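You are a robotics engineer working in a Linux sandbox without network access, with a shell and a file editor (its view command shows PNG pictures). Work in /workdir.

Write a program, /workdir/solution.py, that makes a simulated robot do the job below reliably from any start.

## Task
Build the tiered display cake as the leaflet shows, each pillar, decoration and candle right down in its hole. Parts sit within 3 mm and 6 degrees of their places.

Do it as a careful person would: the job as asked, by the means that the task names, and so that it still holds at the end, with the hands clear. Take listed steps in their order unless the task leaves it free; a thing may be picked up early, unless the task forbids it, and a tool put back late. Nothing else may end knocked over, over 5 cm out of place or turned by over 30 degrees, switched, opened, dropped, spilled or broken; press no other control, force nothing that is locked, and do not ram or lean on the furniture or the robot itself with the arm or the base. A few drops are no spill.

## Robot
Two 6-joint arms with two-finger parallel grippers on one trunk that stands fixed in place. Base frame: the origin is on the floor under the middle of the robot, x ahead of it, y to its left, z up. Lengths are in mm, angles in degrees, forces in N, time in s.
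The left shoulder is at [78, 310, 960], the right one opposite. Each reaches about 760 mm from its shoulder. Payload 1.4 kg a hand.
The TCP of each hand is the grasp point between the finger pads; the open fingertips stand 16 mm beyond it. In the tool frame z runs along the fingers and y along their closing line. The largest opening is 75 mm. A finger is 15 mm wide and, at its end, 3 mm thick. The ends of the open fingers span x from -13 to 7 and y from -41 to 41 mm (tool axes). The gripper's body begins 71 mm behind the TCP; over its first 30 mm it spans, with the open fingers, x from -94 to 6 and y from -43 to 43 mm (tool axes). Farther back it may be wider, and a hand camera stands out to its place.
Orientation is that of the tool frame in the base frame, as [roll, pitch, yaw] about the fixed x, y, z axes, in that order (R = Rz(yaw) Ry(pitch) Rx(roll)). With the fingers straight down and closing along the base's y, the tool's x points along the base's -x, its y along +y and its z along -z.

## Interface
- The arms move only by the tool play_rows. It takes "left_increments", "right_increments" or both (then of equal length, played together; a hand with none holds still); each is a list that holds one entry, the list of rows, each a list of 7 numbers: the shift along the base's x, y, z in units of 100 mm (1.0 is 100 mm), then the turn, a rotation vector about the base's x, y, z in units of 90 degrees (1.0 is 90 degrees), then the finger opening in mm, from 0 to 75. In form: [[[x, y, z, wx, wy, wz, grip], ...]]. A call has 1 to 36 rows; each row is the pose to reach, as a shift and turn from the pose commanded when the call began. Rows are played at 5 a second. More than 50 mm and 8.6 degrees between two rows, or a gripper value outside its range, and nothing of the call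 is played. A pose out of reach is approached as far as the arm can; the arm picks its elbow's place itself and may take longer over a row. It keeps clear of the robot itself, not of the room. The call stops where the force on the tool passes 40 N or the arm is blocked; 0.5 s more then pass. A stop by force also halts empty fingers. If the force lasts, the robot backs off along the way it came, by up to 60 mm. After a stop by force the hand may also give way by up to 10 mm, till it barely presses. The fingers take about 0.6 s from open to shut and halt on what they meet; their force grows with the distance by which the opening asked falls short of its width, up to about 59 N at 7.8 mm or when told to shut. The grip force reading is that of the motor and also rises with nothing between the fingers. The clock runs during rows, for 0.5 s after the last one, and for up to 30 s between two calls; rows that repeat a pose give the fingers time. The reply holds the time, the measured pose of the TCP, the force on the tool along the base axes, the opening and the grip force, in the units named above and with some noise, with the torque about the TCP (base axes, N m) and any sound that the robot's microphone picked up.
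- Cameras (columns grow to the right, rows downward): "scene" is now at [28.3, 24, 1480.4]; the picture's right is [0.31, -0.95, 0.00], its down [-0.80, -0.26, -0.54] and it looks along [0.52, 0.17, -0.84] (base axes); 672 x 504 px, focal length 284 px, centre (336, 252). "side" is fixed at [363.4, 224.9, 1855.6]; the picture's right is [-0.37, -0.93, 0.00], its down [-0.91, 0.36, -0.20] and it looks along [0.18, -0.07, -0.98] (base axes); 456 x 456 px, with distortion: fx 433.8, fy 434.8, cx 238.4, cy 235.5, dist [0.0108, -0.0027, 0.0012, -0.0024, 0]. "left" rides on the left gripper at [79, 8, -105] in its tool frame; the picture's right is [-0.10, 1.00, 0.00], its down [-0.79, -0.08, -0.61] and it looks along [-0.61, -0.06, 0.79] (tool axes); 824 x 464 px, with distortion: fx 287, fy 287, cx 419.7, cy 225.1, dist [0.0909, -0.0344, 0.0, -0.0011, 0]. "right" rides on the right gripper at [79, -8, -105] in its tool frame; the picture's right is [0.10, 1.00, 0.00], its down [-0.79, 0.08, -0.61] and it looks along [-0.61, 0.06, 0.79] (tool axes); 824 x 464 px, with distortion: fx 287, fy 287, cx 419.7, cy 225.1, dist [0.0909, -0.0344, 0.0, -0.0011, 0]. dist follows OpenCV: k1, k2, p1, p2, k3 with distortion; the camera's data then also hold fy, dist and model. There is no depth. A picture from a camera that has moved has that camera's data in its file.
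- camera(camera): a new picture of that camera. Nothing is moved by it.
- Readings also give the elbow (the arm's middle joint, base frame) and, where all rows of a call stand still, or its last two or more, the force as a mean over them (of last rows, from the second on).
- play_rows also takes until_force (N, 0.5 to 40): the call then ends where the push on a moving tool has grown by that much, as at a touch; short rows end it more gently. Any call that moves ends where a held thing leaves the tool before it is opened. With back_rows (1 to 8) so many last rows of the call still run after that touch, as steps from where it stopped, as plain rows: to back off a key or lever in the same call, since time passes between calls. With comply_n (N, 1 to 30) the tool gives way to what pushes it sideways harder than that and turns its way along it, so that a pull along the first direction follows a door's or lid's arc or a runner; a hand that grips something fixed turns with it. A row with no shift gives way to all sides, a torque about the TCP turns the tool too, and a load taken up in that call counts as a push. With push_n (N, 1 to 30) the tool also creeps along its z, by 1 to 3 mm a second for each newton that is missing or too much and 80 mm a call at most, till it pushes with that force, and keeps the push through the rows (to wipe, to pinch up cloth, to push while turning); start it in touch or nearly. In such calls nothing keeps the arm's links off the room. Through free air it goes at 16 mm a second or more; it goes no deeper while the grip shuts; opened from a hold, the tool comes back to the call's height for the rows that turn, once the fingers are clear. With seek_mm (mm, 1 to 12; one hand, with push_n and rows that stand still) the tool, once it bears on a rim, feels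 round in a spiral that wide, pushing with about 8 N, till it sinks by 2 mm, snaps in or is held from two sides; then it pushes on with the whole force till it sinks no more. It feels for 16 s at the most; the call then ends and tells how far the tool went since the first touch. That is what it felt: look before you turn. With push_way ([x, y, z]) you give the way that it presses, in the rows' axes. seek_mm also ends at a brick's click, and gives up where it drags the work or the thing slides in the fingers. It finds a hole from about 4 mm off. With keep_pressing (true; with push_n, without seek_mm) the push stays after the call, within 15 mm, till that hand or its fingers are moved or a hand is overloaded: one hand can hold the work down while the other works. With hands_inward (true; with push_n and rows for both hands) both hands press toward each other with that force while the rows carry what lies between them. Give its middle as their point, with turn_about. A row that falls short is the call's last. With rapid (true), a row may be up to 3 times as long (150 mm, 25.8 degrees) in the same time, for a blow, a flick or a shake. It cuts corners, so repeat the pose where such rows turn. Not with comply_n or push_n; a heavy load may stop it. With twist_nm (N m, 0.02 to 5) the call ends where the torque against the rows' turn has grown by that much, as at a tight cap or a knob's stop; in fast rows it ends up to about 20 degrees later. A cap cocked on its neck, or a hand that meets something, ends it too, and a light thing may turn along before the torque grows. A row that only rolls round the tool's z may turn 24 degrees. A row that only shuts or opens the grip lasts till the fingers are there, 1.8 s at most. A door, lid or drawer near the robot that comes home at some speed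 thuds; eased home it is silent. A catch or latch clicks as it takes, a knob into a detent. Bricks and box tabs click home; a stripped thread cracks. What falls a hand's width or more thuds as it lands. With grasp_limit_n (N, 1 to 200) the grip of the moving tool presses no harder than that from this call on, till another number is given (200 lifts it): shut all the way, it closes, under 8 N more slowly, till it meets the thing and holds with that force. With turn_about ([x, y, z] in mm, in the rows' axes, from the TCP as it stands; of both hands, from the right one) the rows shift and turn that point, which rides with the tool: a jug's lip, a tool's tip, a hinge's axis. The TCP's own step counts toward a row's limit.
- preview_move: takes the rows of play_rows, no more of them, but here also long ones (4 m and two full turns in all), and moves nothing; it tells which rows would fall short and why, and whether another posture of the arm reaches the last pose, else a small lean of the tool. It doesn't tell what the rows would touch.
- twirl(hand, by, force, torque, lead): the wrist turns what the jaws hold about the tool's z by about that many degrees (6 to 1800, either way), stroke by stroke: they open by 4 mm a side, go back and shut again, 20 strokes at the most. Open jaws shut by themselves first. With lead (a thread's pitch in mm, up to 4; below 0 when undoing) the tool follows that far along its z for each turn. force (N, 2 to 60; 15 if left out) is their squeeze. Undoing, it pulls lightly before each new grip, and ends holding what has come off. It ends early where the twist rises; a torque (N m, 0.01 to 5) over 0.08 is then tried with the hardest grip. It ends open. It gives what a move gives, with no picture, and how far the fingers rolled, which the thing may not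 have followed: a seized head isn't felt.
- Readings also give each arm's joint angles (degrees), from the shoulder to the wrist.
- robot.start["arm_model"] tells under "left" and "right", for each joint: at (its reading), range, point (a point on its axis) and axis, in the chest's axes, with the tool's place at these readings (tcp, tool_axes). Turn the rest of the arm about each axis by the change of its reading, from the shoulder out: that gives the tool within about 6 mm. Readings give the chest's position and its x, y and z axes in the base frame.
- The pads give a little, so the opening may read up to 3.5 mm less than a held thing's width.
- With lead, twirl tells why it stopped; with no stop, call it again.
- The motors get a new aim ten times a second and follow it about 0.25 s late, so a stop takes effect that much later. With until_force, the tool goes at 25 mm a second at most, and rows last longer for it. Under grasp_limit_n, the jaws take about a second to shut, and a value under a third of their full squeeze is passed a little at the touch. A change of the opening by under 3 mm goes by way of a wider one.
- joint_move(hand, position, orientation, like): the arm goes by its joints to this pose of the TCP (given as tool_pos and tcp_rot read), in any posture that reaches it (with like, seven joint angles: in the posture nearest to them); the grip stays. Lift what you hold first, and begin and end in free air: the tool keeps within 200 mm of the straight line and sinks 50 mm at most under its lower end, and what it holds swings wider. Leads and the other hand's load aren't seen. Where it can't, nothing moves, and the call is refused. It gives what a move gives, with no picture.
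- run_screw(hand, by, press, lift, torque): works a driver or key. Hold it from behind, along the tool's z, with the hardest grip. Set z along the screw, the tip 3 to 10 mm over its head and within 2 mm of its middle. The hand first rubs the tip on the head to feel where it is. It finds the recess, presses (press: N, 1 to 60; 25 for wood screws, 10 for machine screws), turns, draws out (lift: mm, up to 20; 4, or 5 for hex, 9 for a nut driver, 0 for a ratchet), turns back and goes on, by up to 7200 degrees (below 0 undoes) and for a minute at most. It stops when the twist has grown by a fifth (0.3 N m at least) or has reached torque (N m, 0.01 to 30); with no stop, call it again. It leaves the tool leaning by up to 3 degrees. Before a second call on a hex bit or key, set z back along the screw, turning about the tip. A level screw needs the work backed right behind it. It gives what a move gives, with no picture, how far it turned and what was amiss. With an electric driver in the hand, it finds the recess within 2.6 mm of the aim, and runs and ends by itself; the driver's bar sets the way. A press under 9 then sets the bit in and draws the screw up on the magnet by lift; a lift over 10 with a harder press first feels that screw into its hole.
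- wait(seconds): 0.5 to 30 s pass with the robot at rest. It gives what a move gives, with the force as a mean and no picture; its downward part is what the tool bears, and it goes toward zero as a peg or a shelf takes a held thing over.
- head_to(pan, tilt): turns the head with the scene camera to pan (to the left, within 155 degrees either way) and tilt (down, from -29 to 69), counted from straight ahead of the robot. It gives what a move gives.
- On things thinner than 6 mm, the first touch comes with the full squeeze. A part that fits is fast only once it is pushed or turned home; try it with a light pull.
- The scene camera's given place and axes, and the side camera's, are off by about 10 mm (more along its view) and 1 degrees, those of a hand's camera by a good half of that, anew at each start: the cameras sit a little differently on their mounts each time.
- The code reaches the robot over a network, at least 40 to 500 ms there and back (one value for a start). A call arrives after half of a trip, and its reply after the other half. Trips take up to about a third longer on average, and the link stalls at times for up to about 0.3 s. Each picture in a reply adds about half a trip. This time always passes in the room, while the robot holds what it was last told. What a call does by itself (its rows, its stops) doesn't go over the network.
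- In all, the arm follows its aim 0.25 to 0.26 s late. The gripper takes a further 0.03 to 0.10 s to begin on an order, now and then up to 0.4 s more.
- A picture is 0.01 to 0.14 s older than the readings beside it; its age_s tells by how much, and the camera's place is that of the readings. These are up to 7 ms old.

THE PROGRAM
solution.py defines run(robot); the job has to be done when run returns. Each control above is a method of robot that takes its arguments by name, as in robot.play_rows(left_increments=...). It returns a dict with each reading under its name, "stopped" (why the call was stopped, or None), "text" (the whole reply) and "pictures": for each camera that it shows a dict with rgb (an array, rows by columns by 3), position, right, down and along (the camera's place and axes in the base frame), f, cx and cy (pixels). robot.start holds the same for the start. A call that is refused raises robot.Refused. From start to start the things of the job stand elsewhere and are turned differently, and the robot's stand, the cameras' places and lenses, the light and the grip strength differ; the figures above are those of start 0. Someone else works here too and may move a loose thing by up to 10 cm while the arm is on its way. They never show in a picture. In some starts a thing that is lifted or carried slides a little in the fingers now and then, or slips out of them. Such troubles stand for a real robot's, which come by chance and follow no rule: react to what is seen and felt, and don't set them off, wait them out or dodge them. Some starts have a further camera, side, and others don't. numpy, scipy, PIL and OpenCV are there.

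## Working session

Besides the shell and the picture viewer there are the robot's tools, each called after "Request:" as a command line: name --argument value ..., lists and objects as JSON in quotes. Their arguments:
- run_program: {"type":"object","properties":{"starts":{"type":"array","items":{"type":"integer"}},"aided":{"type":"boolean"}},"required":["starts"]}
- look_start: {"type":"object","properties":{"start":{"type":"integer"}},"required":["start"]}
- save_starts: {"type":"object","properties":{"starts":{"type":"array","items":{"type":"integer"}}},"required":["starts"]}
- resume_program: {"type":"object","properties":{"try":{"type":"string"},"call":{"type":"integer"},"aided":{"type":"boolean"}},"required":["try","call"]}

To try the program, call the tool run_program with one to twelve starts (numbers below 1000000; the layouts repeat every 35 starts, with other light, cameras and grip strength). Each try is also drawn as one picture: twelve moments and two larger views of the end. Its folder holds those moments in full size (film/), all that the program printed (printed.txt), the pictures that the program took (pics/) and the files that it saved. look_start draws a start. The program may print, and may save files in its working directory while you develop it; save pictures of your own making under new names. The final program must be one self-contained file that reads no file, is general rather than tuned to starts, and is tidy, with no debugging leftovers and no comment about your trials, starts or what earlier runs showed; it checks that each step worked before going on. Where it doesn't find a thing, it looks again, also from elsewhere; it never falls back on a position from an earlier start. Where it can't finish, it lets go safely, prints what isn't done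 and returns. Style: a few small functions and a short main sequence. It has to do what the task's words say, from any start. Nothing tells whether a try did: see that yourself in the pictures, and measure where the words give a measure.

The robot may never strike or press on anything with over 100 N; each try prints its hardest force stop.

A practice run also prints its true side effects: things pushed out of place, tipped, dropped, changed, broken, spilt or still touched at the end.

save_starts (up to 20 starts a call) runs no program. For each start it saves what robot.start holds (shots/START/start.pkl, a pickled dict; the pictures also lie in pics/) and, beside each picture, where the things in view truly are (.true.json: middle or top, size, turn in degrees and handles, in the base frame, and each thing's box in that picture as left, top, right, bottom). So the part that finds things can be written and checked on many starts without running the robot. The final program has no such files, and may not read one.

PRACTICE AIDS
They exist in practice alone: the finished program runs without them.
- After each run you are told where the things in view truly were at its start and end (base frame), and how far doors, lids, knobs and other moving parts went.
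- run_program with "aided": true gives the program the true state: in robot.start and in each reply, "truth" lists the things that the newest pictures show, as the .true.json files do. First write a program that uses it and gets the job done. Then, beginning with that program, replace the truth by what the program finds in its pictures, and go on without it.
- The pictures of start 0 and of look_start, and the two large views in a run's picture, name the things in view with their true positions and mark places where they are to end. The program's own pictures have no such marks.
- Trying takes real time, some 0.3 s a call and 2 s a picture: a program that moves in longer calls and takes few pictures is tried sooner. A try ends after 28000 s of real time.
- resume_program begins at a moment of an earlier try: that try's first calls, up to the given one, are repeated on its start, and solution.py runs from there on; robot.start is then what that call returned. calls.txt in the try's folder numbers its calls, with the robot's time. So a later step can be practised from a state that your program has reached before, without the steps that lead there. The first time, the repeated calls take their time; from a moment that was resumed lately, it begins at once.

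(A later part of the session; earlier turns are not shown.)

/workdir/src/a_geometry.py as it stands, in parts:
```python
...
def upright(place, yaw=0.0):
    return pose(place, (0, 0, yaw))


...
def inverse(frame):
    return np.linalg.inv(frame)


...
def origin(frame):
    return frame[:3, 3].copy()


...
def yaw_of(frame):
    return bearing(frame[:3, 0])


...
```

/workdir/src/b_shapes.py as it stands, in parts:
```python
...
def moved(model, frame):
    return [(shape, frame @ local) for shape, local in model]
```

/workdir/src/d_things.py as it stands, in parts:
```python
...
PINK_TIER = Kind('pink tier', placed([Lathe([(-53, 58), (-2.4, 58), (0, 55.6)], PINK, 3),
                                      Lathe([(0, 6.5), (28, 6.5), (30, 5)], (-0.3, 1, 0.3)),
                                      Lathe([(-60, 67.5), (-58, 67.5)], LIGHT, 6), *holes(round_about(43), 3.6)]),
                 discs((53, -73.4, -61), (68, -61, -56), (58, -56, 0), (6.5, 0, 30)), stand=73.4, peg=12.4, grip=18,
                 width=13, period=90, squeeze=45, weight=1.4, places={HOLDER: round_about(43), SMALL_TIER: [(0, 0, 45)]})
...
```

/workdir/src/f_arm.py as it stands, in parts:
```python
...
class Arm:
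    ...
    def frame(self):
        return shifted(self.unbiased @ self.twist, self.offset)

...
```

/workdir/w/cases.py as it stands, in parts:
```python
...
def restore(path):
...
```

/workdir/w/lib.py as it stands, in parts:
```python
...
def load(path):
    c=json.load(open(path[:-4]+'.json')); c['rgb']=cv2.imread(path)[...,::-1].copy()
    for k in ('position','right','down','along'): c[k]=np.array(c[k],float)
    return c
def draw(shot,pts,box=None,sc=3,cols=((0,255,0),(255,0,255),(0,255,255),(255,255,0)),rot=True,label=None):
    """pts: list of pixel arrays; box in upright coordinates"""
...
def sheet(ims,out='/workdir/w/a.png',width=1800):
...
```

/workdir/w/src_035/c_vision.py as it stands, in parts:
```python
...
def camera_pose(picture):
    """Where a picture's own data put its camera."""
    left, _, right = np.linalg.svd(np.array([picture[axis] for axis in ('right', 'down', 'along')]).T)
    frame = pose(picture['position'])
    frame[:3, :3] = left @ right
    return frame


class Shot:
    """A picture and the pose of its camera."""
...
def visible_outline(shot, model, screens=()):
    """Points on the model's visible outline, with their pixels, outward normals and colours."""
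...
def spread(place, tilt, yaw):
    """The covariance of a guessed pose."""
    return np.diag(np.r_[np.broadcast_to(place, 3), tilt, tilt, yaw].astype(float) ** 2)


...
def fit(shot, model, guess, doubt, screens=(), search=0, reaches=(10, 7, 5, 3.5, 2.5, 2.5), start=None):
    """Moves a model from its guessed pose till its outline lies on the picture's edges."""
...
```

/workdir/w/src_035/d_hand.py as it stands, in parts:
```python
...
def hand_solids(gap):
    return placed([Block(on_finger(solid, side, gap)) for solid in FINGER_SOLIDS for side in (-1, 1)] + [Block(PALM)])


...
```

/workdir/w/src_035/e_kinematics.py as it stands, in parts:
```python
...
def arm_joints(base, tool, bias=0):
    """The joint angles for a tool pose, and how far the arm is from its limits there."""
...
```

```bash
cd /workdir/w; python3 - <<'E'
import cv2,numpy as np
ims=[cv2.imread('/workdir/runs/039_start78/pics/%s_left.png'%n)[::-1,::-1] for n in (426,429,432,434)]
cv2.imwrite('/workdir/w/a.png',np.vstack([np.hstack(ims[:2]),np.hstack(ims[2:4])]))
E
```

```text
(no output)
```

View /workdir/w/a.png

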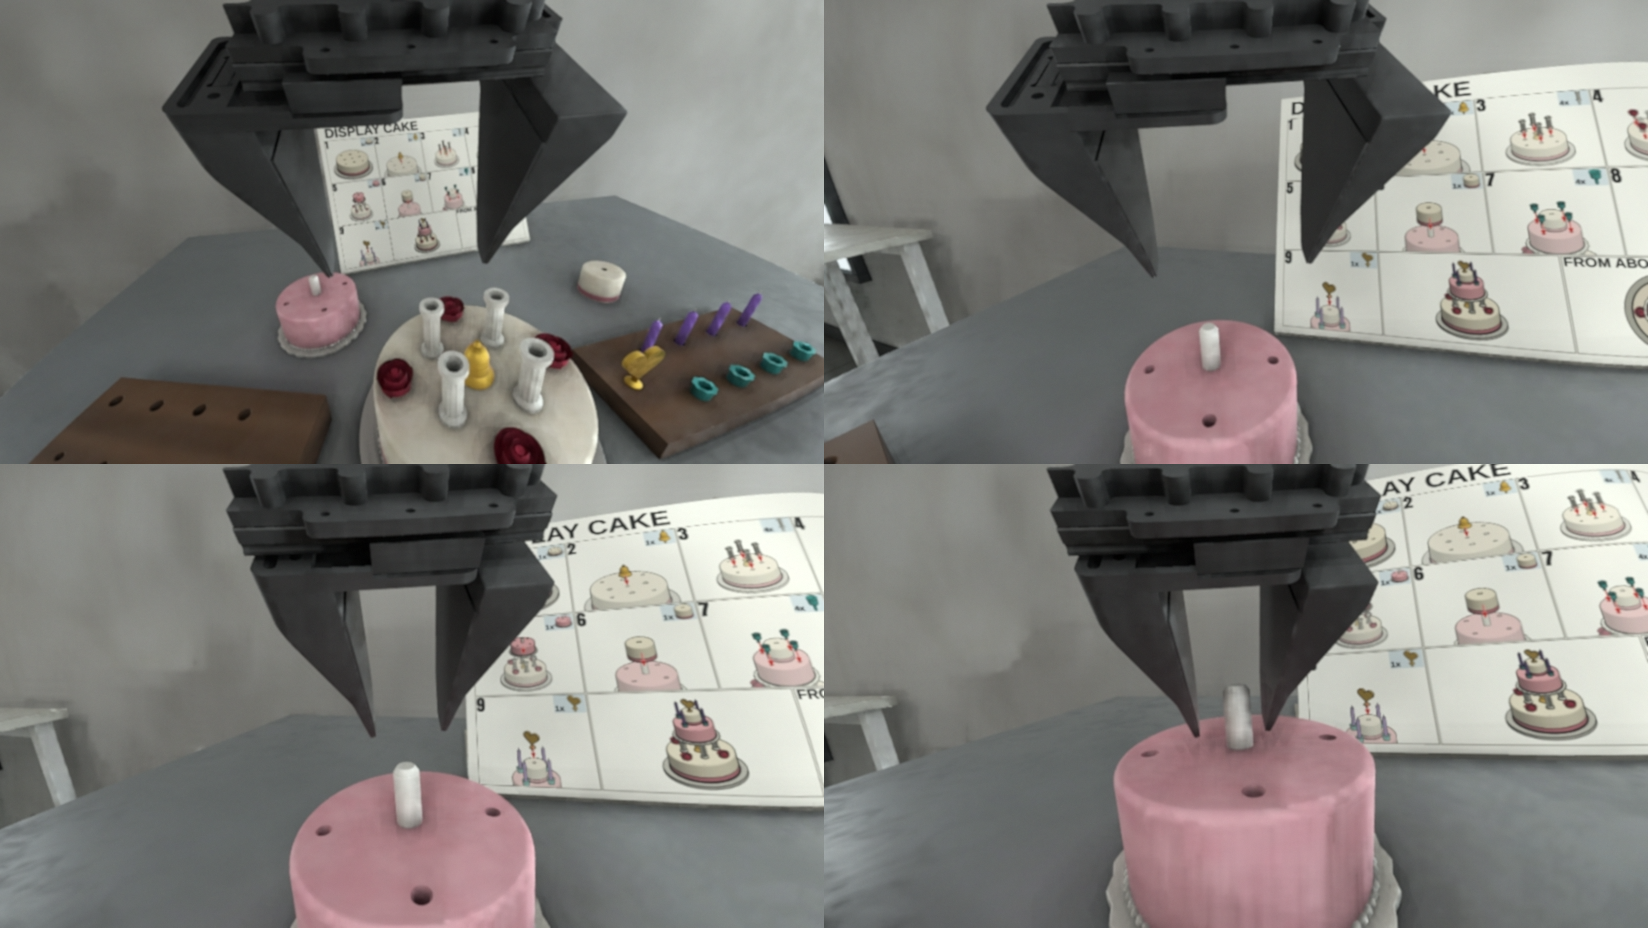

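```bash
cd /workdir/w; cat > t1.py <<'E'
from cases import *
W=restore('/workdir/runs/039_start78/state0377.pkl'); a=W.left; ims=[]
for n,gap in ((426,75),(429,75),(432,33),(434,33)):
    p=load('/workdir/runs/039_start78/pics/%d_left.png'%n)
    rd=camera_pose(p)@inverse(a.mount); a.reading=rd; a.angles=arm_joints(a.base,rd)[0]; a.gap=gap
    sh=Shot(p,a.frame@a.camera); scr=moved(hand_solids(gap),a.frame); res=[]
    for dz in (-15,-8,0,8):
      for dx in (-8,0,8):
        g=upright((640+dx,405,813.4+dz),21)
        f=fit(sh,PINK_TIER.model,g,spread(10,3,15),scr,search=0,reaches=(18,14,10,7,5,3.5,2.5,2.5)); res.append(f)
    res.sort(key=lambda f:-f.share)
    print(n,'tool',origin(a.frame),'read',origin(rd))
    for f in res[:1]+res[6:7]+res[-1:]: print('    %.2f'%f.share,f.count,origin(f.frame),f.frame[:3,2]*57.3,yaw_of(f.frame).__round__(1))
    ims.append(draw(sh,[visible_outline(sh,moved(PINK_TIER.model,res[0].frame),scr)[1]],sc=2.2))
sheet(ims,width=1500)
E
python3 t1.py
```

```text
426 tool [ 390.47  286.26 1009.07] read [ 388.2   294.37 1003.34]
    0.97 350 [639.83 401.38 796.96] [-0.28  0.28 57.3 ] 21.3
    0.97 350 [639.2 401.2 797.4] [-0.29  0.31 57.3 ] 21.3
    0.97 350 [638.9  401.11 797.68] [-0.25  0.34 57.3 ] 21.3
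429 tool [602.59 375.37 907.13] read [600.7  383.06 900.5 ]
    0.96 271 [636.97 407.46 803.55] [-0.42  0.15 57.3 ] 21.7
    0.96 271 [636.93 407.44 803.59] [-0.41  0.17 57.3 ] 21.7
    0.24 283 [636.88 407.57 825.32] [-0.1   0.31 57.3 ] 26.6
432 tool [634.81 408.37 866.52] read [633.32 416.   859.8 ]
    0.99 239 [636.17 411.41 804.55] [-0.06  0.22 57.3 ] 21.9
    0.98 239 [636.16 411.4  804.57] [-0.05  0.23 57.3 ] 21.9
    0.15 267 [645.91 410.03 818.78] [ 0.58 -0.07 57.3 ] 15.4
434 tool [633.02 414.09 825.29] read [631.56 421.71 818.56]
    0.79 277 [635.83 412.06 803.97] [-0.01  0.15 57.3 ] 22.1
    0.43 269 [629.77 406.21 806.81] [ 1.16 -0.24 57.29] 23.0
    0.11 290 [647.09 407.88 823.91] [-0.61 -2.17 57.26] 24.4
```

View /workdir/w/a.png

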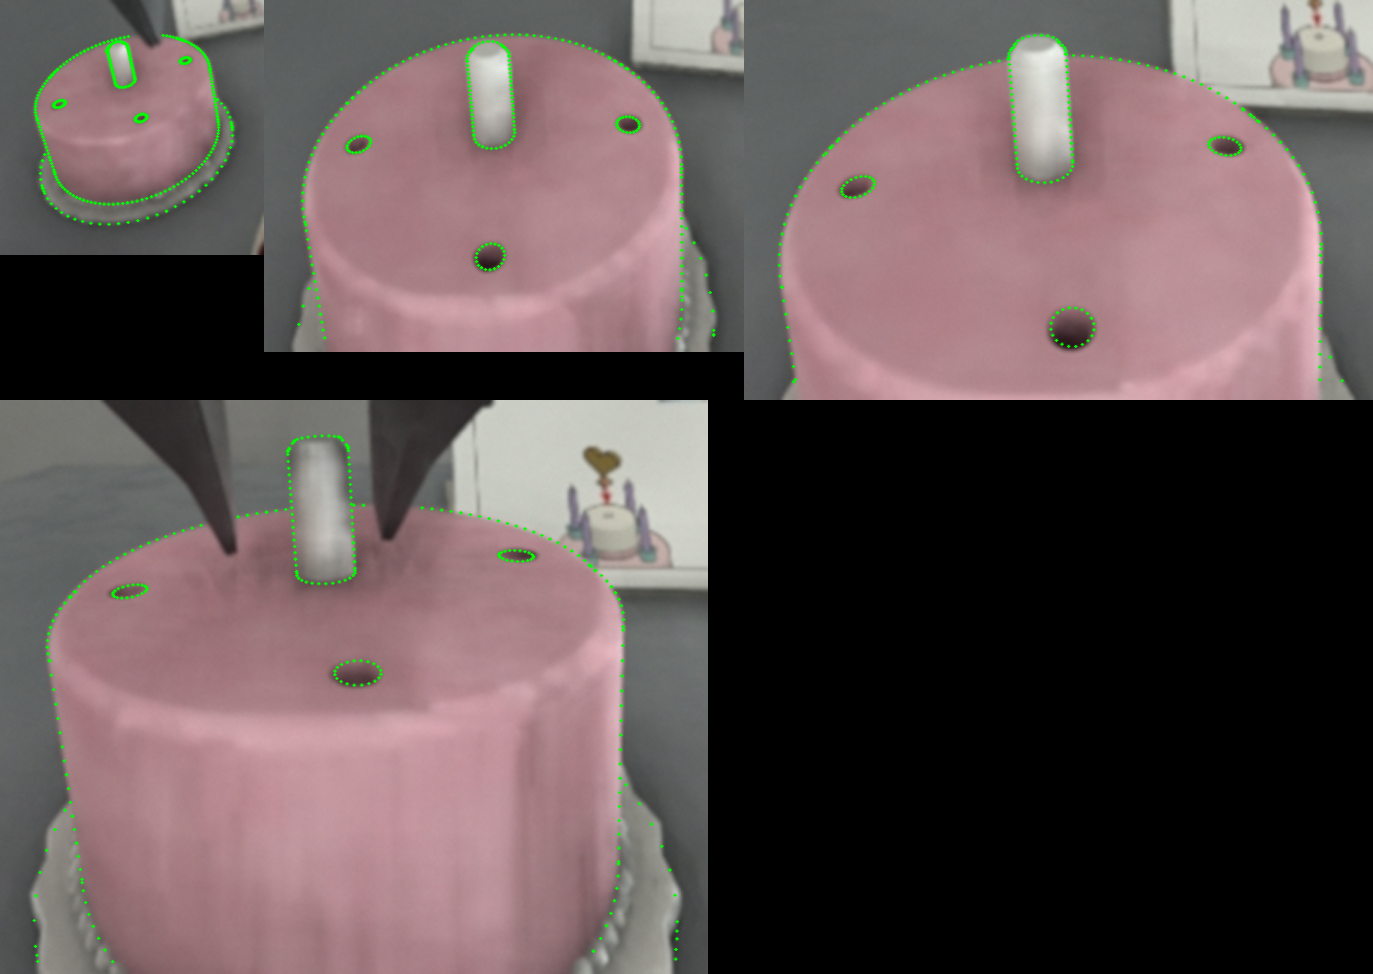

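```bash
cd /workdir; ls; ls src w; wc -l src/*; cat w/build.sh; cp -r src w/src_039
```

```text
pics
runs
shots
solution.py
src
start0
w
src:
a_geometry.py
b_shapes.py
c_vision.py
d_hand.py
d_things.py
e_kinematics.py
e_room.py
f_arm.py
g_world.py
h_plan.py
i_pick.py
j_place.py
k_fallen.py
k_shift.py
l_recover.py
z_main.py

w:
a.png
aik.py
b.png
base.py
build.sh
c.png
cases.py
crop.py
dev.py
dry.py
ed.py
edge.pkl
edge.py
err.pkl
eyes.pkl
f1.txt
f2.txt
feas.py
feas2.py
feas3.py
feas4.py
fin.py
fing.pkl
fingers.py
geo.py
ins.sh
jo.pkl
jo_data.py
jo_fit.py
jo_fit2.py
jo_fit3.py
kin.py
kp.py
lay.pkl
lay.py
lib.py
log.sh
m.py
mont.py
old_turn.py
rackposes.pkl
rackposes2.pkl
reach.py
resume.sh
scene.pkl
scene.py
shares.py
show.py
side0.png
side1.png
side2.png
src_028
src_033
src_034
src_035
stat1.py
study.py
sum.sh
t.py
t1.py
t2.py
t3.py
tierposes.pkl
tile.py
tr.py
x.py
x_bias.py
x_drop.py
x_prev.py
x_probe.py
x_stop.py
x_turn.py
zoom.py
   94 src/a_geometry.py
  153 src/b_shapes.py
  252 src/c_vision.py
   62 src/d_hand.py
  170 src/d_things.py
   42 src/e_kinematics.py
   30 src/e_room.py
  224 src/f_arm.py
  294 src/g_world.py
  133 src/h_plan.py
  119 src/i_pick.py
  208 src/j_place.py
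   61 src/k_fallen.py
   76 src/k_shift.py
   97 src/l_recover.py
  112 src/z_main.py
 2127 total
#!/bin/bash
# build.sh [extra file]: solution = sources + dev helpers + extra
cd /workdir; cat src/[a-y]_*.py w/dev.py ${1:-src/z_main.py} > solution.py; python3 -m pyflakes solution.py 2>/dev/null | head; python3 -c "import ast;ast.parse(open('/workdir/solution.py').read())"
```

```bash
cd /workdir; cat src/a_geometry.py src/b_shapes.py src/c_vision.py
```

```text
from contextlib import suppress
from dataclasses import dataclass, field
from functools import lru_cache
from itertools import islice, product

import cv2
import numpy as np
from scipy.linalg import block_diag
from scipy.optimize import least_squares
from scipy.spatial import ConvexHull
from scipy.spatial.transform import Rotation

# ---------------------------------------------------------------- geometry
# Poses are 4 x 4 matrices; lengths are in mm and angles in degrees.

UP = np.array([0.0, 0.0, 1.0])


def pose(place=(0, 0, 0), turn=(0, 0, 0)):
    """The pose with this origin and this rotation vector."""
    result = np.eye(4)
    result[:3, :3] = cv2.Rodrigues(np.radians(np.asarray(turn, float)))[0]
    result[:3, 3] = place
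    return result


def upright(place, yaw=0.0):
    return pose(place, (0, 0, yaw))


def tool_pose(place, heading, lean):
    """The fingers close level and lean from straight down toward the heading."""
    return upright(place, heading) @ pose(turn=(0, 180 - lean, 0))


def inverse(frame):
    return np.linalg.inv(frame)


def apply(frame, points):
    return np.asarray(points, float) @ frame[:3, :3].T + frame[:3, 3]


def origin(frame):
    return frame[:3, 3].copy()


def shifted(frame, by):
    result = frame.copy()
    result[:3, 3] += by
    return result


def nudged(frame, step):
    """The frame shifted by step[:3] and turned about its origin by step[3:]."""
    result = pose(turn=step[3:]) @ frame
    result[:3, 3] = frame[:3, 3] + step[:3]
    return result


def step_between(start, end):
    turn = Rotation.from_matrix(end[:3, :3] @ start[:3, :3].T).as_rotvec(degrees=True)
    return np.r_[origin(end) - origin(start), turn]


def unit(vectors):
    vectors = np.asarray(vectors, float)
    return vectors / np.maximum(np.linalg.norm(vectors, axis=-1, keepdims=True), 1e-9)


def length(vector):
    return float(np.linalg.norm(vector))


def bearing(vector):
    return float(np.degrees(np.arctan2(vector[1], vector[0])))


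def yaw_of(frame):
    return bearing(frame[:3, 0])


def angle_between(a, b):
    return float(np.degrees(np.arccos(np.clip(unit(a) @ unit(b), -1, 1))))


def wrapped(angle, period=360):
    return (angle + period / 2) % period - period / 2


def circle(count):
    angles = np.linspace(0, 2 * np.pi, count, endpoint=False)
    return np.c_[np.cos(angles), np.sin(angles), np.zeros(count)]


# ---------------------------------------------------------------- shapes
# A shape gives its outline as seen from an eye: rows of point, tangent, outward
# direction and colour. A colour is a mix of red, green and blue that is high inside.

DARK = (-0.4, -0.5, -0.2)
LIGHT = (0.3, 0.4, 0.3)
WHITE = (0.33, 0.34, 0.33)      # counts also where the background is brighter
GOLD = (0.15, 0.85, -1.0)
RED = (1.0, -2.0, 0.6)
GREEN = (-1.0, 1.0, -0.4)
TEAL = (-1.0, 0.6, 0.4)
PURPLE = (0.0, -1.0, 1.0)
PINK = (0.9, -1.6, 0.7)
WOOD = (1.2, 0.0, -1.4)


def outline_rows(points, tangents, outward, colour):
    return np.hstack(np.broadcast_arrays(points, tangents, outward, np.asarray(colour, float)))


class Ring:
    """A level circle drawn on a surface, such as the mouth of a hole."""

    def __init__(self, centre, radius, colour, outward=None, spacing=1.2):
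        radial = circle(int(np.clip(2 * np.pi * radius / spacing, 20, 120)))
        self.rows = outline_rows(np.add(centre, radius * radial), np.cross(UP, radial),
                                 radial if outward is None else outward, colour)

    def outline(self, eye):
        return self.rows


class Edges:
    """Straight edges, each given as (from, to, outward)."""

    def __init__(self, edges, colour, spacing=4.0):
        rows = []
        for start, end, outward in edges:
            along = np.subtract(end, start)
            count = max(1, int(length(along) / spacing))
            points = start + np.outer((np.arange(count) + 0.5) / count, along)
            rows.append(outline_rows(points, unit(along), outward, colour))
        self.rows = np.vstack(rows)

    def outline(self, eye):
        return self.rows


class Lathe:
    """A solid of revolution, given from the bottom up as (height, radius)."""

    def __init__(self, profile, colour, spacing=1.5):
        self.z, self.r = np.array(profile, float).T
        self.colour = colour
        self.middle = UP * (self.z[0] + self.z[-1]) / 2
        self.bound = np.hypot(self.z - self.middle[2], self.r).max()
        rise, spread = np.diff(self.z), np.diff(self.r)
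        normals = unit(np.c_[rise, -spread])
        flank = []
        for i in np.flatnonzero(rise > 0.2):
            count = max(1, round(np.hypot(rise[i], spread[i]) / spacing))
            for share in (np.arange(count) + 0.5) / count:
                flank.append((self.z[i] + share * rise[i], self.r[i] + share * spread[i], *normals[i]))
        self.flank = np.array(flank)
        corners = unit(np.vstack([(0, -1), normals]) + np.vstack([normals, (0, 1)]))
        rims = []
        for z, r, (out, up) in zip(self.z, self.r, corners):
            radial = circle(int(np.clip(2 * np.pi * r / spacing, 8, 120)))
            rims.append(outline_rows(r * radial + z * UP, np.cross(UP, radial), out * radial + up * UP, colour))
        self.rims = np.vstack(rims)

    def outline(self, eye):
        z, r, out, up = self.flank.T
        cosine = (r * out - (eye[2] - z) * up) / (out * max(np.hypot(*eye[:2]), 1e-6))
        rows = [self.rims]
        for side in (-1, 1):
            angle = np.arctan2(eye[1], eye[0]) + side * np.arccos(np.clip(cosine, -1, 1))
            radial = np.c_[np.cos(angle), np.sin(angle), 0 * angle]
            normal = radial * out[:, None] + np.outer(up, UP)
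            rows.append(outline_rows(radial * r[:, None] + np.outer(z, UP), np.cross(normal, np.cross(UP, radial)),
                                     normal, self.colour)[abs(cosine) < 1])
        rows = np.vstack(rows)
        return rows[~self.hides(eye, eye + 3 * (rows[:, :3] + 0.2 * rows[:, 6:9] - eye))]

    def hides(self, eye, points):
        """Whether the solid lies between the eye and each point."""
        keep = np.diff(self.z) > 1e-3
        z0, z1, r0, r1 = self.z[:-1][keep], self.z[1:][keep], self.r[:-1][keep], self.r[1:][keep]
        way = points - eye
        climb = np.where(abs(way[:, 2:]) < 1e-6, 1e-6, way[:, 2:])
        ends = (z0 - eye[2]) / climb, (z1 - eye[2]) / climb
        first, last = np.maximum(np.minimum(*ends), 0), np.minimum(np.maximum(*ends), 1)
        slope = (r1 - r0) / (z1 - z0)
        radius, growth = r0 + slope * (eye[2] - z0), slope * climb
        a = (way[:, :2] ** 2).sum(1, keepdims=True) - growth ** 2
        b = (way[:, :2] @ eye[:2])[:, None] - radius * growth
        c = eye[:2] @ eye[:2] - radius ** 2
        nearest = np.clip(-b / np.where(a > 1e-9, a, 1e-9), first, last)
        gap = np.min([(a * t + 2 * b) * t + c for t in (first, nearest, last)], axis=0)
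        return ((gap < 0) & (first < last)).any(1)


class Block:
    """A convex solid that hides what is behind it."""

    def __init__(self, corners):
        corners = np.array(corners, float)
        self.planes = ConvexHull(corners).equations
        self.middle = corners.mean(0)
        self.bound = np.linalg.norm(corners - self.middle, axis=1).max()

    def outline(self, eye):
        return np.zeros((0, 12))

    def hides(self, eye, points):
        height = self.planes[:, :3] @ eye + self.planes[:, 3]
        climb = (points - eye) @ self.planes[:, :3].T
        crossing = -height / np.where(abs(climb) < 1e-9, 1e-9, climb)
        enter = np.where(climb < 0, crossing, 0).max(1)
        leave = np.where(climb >= 0, crossing, 1).min(1)
        return np.maximum(enter, 0) < np.minimum(leave, 1)


class Slab(Block):
    """A polygon, given anticlockwise, that is drawn out between two heights."""

    def __init__(self, corners, low, high, colour, spacing):
        corners = np.c_[corners, np.zeros(len(corners))]
        super().__init__(np.vstack([corners + low * UP, corners + high * UP]))
        ahead = np.roll(corners, -1, 0)
        self.rows = Edges([(a, b, np.cross(unit(b - a), UP)) for a, b in zip(corners, ahead)], colour, spacing).rows
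        self.low, self.high, self.colour = low, high, colour

    def outline(self, eye):
        rows = self.rows.copy()
        facing = ((eye - rows[:, :3]) * rows[:, 6:9]).sum(1) > 0
        rows[:, 2] = np.where(facing == (2 * eye[2] > self.low + self.high), self.low, self.high)
        return rows


def box_corners(xs, ys, zs):
    return np.array([(x, y, z) for x in xs for y in ys for z in zs], float)


def placed(shapes, frame=np.eye(4)):
    """A model is a list of (shape, pose)."""
    return [(shape, frame) for shape in shapes]


def moved(model, frame):
    return [(shape, frame @ local) for shape, local in model]


# ---------------------------------------------------------------- vision

def camera_pose(picture):
    """Where a picture's own data put its camera."""
    left, _, right = np.linalg.svd(np.array([picture[axis] for axis in ('right', 'down', 'along')]).T)
    frame = pose(picture['position'])
    frame[:3, :3] = left @ right
    return frame


class Shot:
    """A picture and the pose of its camera."""

    def __init__(self, picture, frame, balance=1.0):
        self.rgb = picture['rgb'].astype(np.float32) * np.float32(balance)
        self.smooth = cv2.GaussianBlur(self.rgb, (0, 0), 0.7)
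        self.frame = frame
        self.focal = np.array([picture['f'], picture.get('fy', picture['f'])])
        self.centre = np.array([picture['cx'], picture['cy']])
        self.dist = np.array(picture.get('dist', np.zeros(5)), float)
        self.size = np.array(self.rgb.shape[1::-1])

    @property
    def eye(self):
        return origin(self.frame)

    def project(self, points):
        local = (np.atleast_2d(points) - self.eye) @ self.frame[:3, :3]
        x, y = (local[:, :2] / np.maximum(local[:, 2:], 1e-3)).T
        k1, k2, p1, p2, _ = self.dist
        square = np.minimum(x * x + y * y, 3.2)
        scale = 1 + k1 * square + k2 * square ** 2
        bent = np.c_[x * scale + 2 * p1 * x * y + p2 * (square + 2 * x * x),
                     y * scale + p1 * (square + 2 * y * y) + 2 * p2 * x * y]
        return bent * self.focal + self.centre

    def rays(self, pixels):
        plain = (np.array(pixels, float).reshape(-1, 1, 2) - self.centre) / self.focal
        plain = cv2.undistortPoints(plain, np.eye(3), self.dist).reshape(-1, 2)
        return unit(np.c_[plain, np.ones(len(plain))] @ self.frame[:3, :3].T)

    def on_level(self, pixels, height):
        rays = self.rays(pixels)
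        return self.eye + rays * ((height - self.eye[2]) / np.minimum(rays[:, 2:], -1e-3))

    def shows(self, pixels, margin=3):
        return ((pixels > margin) & (pixels < self.size - 1 - margin)).all(-1)

    def colours(self, pixels):
        flat = np.ascontiguousarray(pixels, np.float32).reshape(len(pixels), -1, 2)
        found = cv2.remap(self.smooth, flat, None, cv2.INTER_LINEAR, borderMode=cv2.BORDER_REPLICATE)
        return found.reshape(*pixels.shape[:-1], 3)


def hidden(eye, points, model, owners=-1):
    """Which points lie behind a solid of the model, other than their own."""
    result, rays = np.zeros(len(points), bool), unit(points - eye)
    for index, (shape, frame) in enumerate(model):
        if hasattr(shape, 'hides'):
            middle = apply(frame, shape.middle) - eye
            near = (middle @ middle - (rays @ middle) ** 2 < shape.bound ** 2) & ~result & (owners != index)
            if near.any():
                back = inverse(frame)
                result[near] = shape.hides(apply(back, eye), apply(back, points[near]))
    return result


def visible_outline(shot, model, screens=()):
    """Points on the model's visible outline, with their pixels, outward normals and colours."""
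    rows, owners = [], []
    for index, (shape, frame) in enumerate(model):
        local = shape.outline(apply(inverse(frame), shot.eye))
        rows.append(np.c_[apply(frame, local[:, :3]), local[:, 3:6] @ frame[:3, :3].T,
                          local[:, 6:9] @ frame[:3, :3].T, local[:, 9:]])
        owners += [index] * len(local)
    rows, owners = np.vstack(rows), np.array(owners, int)
    inside = shot.shows(shot.project(rows[:, :3]), 5)
    rows, owners = rows[inside], owners[inside]
    probes = rows[:, :3] + 1.5 * unit(shot.eye - rows[:, :3])
    rows = rows[~hidden(shot.eye, probes, [*model, *screens], owners)]
    points = rows[:, :3]
    pixels = shot.project(points)
    tangents = unit(shot.project(points + 0.1 * rows[:, 3:6]) - pixels)
    normals = np.c_[tangents[:, 1], -tangents[:, 0]]
    normals *= np.sign(((shot.project(points + 0.1 * rows[:, 6:9]) - pixels) * normals).sum(1, keepdims=True))
    return points, pixels, normals, rows[:, 9:]


def edge_profiles(shot, pixels, normals, colours, offsets):
    """How sharply each point's colour falls off, at these offsets along its normal."""
    spots = pixels[:, None] + offsets[None, :, None] * normals[:, None]
    fall = shot.colours(spots - normals[:, None]) - shot.colours(spots + normals[:, None])
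    fall = np.einsum('nkc,nc->nk', fall, colours)
    return np.where((colours == WHITE).all(1)[:, None], np.maximum(fall, -fall / 2), fall)


def find_edges(shot, pixels, normals, colours, reach):
    """The offset and strength of the best edge near each outline point."""
    offsets = np.arange(-reach, reach + 0.1, 0.5)
    fall = edge_profiles(shot, pixels, normals, colours, offsets)
    peaks = (fall[:, 1:-1] >= fall[:, :-2]) & (fall[:, 1:-1] > fall[:, 2:])
    score = peaks * fall[:, 1:-1] * np.exp(-0.7 * (offsets[1:-1] / reach) ** 2)
    best, row = score.argmax(1) + 1, np.arange(len(fall))
    before, at, after = fall[row, best - 1], fall[row, best], fall[row, best + 1]
    finer = np.clip(0.5 * (before - after) / np.minimum(before - 2 * at + after, -1e-6), -1, 1)
    return offsets[best] + 0.5 * finer, np.where(score.max(1) > 0, at, 0)


def best_shift(shot, pixels, normals, colours, reach):
    """The shift in the picture that lays most of an outline on edges of its colour."""
    pick = np.linspace(0, len(pixels) - 1, min(len(pixels), 260)).astype(int)
    pixels, normals, colours = pixels[pick], normals[pick], colours[pick]
    centre = np.zeros(2)
    for span, stride in ((reach, 3.0), (3, 1.0)):
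        line = np.arange(-span, span + 0.1, stride)
        shifts = centre + np.stack(np.meshgrid(line, line), -1).reshape(-1, 2)
        spots, across = pixels[:, None] + shifts[None], normals[:, None] * (stride + 0.5)
        fall = np.einsum('nkc,nc->nk', shot.colours(spots - across) - shot.colours(spots + across), colours)
        centre = shifts[np.clip(fall, -8, 30).sum(0).argmax()]
    return centre


def pixel_jacobian(shot, points, pixels, frame):
    """How the pixels move with each of the six parts of a nudge of the frame."""
    motions = [np.broadcast_to(axis, points.shape) for axis in np.eye(3)]
    motions += [np.radians(np.cross(axis, points - origin(frame))) for axis in np.eye(3)]
    return np.stack([(shot.project(points + 0.01 * motion) - pixels) / 0.01 for motion in motions], -1)


def spread(place, tilt, yaw):
    """The covariance of a guessed pose."""
    return np.diag(np.r_[np.broadcast_to(place, 3), tilt, tilt, yaw].astype(float) ** 2)


def carried(doubt, pivot, frame):
    """A covariance given at a pivot, as it tells on a frame that rides with it."""
    lever = np.eye(6)
    lever[:3, 3:] = np.radians(np.cross(np.eye(3), origin(frame) - origin(pivot))).T
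    return lever @ doubt @ lever.T


@dataclass
class Fit:
    frame: np.ndarray
    share: float        # of the visible outline that lies on edges
    count: int          # of the outline's visible points

    @property
    def worth(self):
        return self.share * min(1, self.count / 60)


def slide_onto(shot, model, frame, doubt, screens, reach):
    """The pose near this one that a shift of the whole outline in the picture suggests."""
    points, pixels, normals, colours = visible_outline(shot, moved(model, frame), screens)
    if len(points) < 12:
        return frame
    mean = pixel_jacobian(shot, points, pixels, frame).mean(0)
    gain = doubt @ mean.T @ np.linalg.inv(mean @ doubt @ mean.T + np.eye(2))
    return nudged(frame, gain @ best_shift(shot, pixels, normals, colours, reach))


class Evidence:
    """A model's visible outline, set against the nearest edges in a picture."""

    def __init__(self, shot, model, screens, reach):
        self.shot = shot
        self.points, self.pixels, self.normals, colours = visible_outline(shot, model, screens)
        self.offsets, self.strength = np.zeros((2, len(self.points)))
        if len(self.points):
            self.offsets, self.strength = find_edges(shot, self.pixels, self.normals, colours, reach)

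    def jacobian(self, frame):
        """How the outline moves across itself with each of the six parts of a nudge of a frame."""
        return np.einsum('nik,ni->nk', pixel_jacobian(self.shot, self.points, self.pixels, frame), self.normals)

    def matches(self):
        pixels_per_mm = self.shot.focal[0] / ((self.points - self.shot.eye) @ self.shot.frame[:3, 2])
        return (self.strength > 5) & (abs(self.offsets) < np.maximum(1.3, 0.8 * pixels_per_mm))


def robust_step(evidence, jacobian, prior, back, reach):
    """The step that best lays the outlines on their edges, against the pull back to the guess."""
    offsets = np.concatenate([item.offsets for item in evidence])
    trust = np.clip((np.concatenate([item.strength for item in evidence]) - 3) / 12, 0, 1)
    step = np.zeros(len(prior))
    for scale in (reach / 2, reach / 3, reach / 4, reach / 4):
        weights = trust / (1 + ((offsets - jacobian @ step) / scale) ** 2) ** 2 / (2 + 2 * scale ** 2)
        step = np.linalg.solve(prior + jacobian.T @ (jacobian * weights[:, None]),
                               prior @ back + jacobian.T @ (weights * offsets))
    return step


def fit(shot, model, guess, doubt, screens=(), search=0, reaches=(10, 7, 5, 3.5, 2.5, 2.5), start=None):
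    """Moves a model from its guessed pose till its outline lies on the picture's edges."""
    frame = guess if start is None else start
    if search:
        frame = slide_onto(shot, model, frame, doubt, screens, search)
    for reach in reaches:
        seen = Evidence(shot, moved(model, frame), screens, reach)
        if len(seen.points) < 12:
            return Fit(guess, 0.0, 0)
        step = robust_step([seen], seen.jacobian(frame), np.linalg.inv(doubt), step_between(frame, guess), reach)
        frame = nudged(frame, step)
    return Fit(frame, seen.matches().mean(), len(seen.points))


def fit_widely(shot, model, guess, doubt, screens, search):
    """The best of several fits, begun at the guess and at poses strewn round it."""
    best, chance = fit(shot, model, guess, doubt, screens, search=15), np.random.default_rng(0)
    for attempt in range(6):
        if best.share > (0.8 if attempt < 3 else 0.6):
            break
        strewn = chance.multivariate_normal(np.zeros(6), doubt) * min(attempt, 0.75)
        start = nudged(best.frame if best.share > 0.4 else guess, strewn)
        found = fit(shot, model, guess, doubt, screens, search, (18, 14, 10, 7, 5, 3.5, 2.5, 2.5), start)
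        if found.worth > best.worth + 0.01:
            best = found
    return best


def fit_turn(shot, model, frame, doubt, screens, span):
    """Fits a nearly round model anew, from the turn at which most of its outline lies on edges."""
    def score(turned):
        _, pixels, normals, colours = visible_outline(shot, moved(model, turned), screens)
        return find_edges(shot, pixels, normals, colours, 2)[1].clip(0, 25).mean() if len(pixels) else 0
    best = max((frame @ upright((0, 0, 0), turn) for turn in np.arange(-span, span + 1, 2.5)), key=score)
    return fit(shot, model, best, doubt, screens, reaches=(5, 3.5, 2.5, 2.5))


def best_in_tile(shot, model, frame, side, stride):
    """The score and pose of the best level shift of a model within a square round a pose."""
    points, _, normals, colours = visible_outline(shot, moved(model, frame))
    if len(points) < 30:
        return 0.0, frame
    pick = np.linspace(0, len(points) - 1, min(len(points), 120)).astype(int)
    line = np.arange(-side / 2, side / 2, stride)
    shifts = box_corners(line, line, [0])
    spots = shot.project((points[pick, None] + shifts).reshape(-1, 3)).reshape(len(pick), -1, 2)
    across = normals[pick, None] * max(1.2, 0.6 * stride * shot.focal[0] / length(origin(frame) - shot.eye))
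    fall = np.einsum('nkc,nc->nk', shot.colours(spots - across) - shot.colours(spots + across), colours[pick])
    scores = (np.clip(fall, -8, 24) * shot.shows(spots)).mean(0)
    return scores.max(), shifted(frame, shifts[scores.argmax()])


def search(shot, model, frames, doubt, screens=(), side=160, stride=5):
    """The best fit of a model in the squares round these poses."""
    tiles = sorted((best_in_tile(shot, model, frame, side, stride) for frame in frames), key=lambda tile: -tile[0])
    fits = [fit(shot, model, frame, doubt, screens, reaches=(5, 4, 3, 2.5, 2)) for _, frame in tiles[:5]]
    return max(fits, key=lambda found: found.worth)
```

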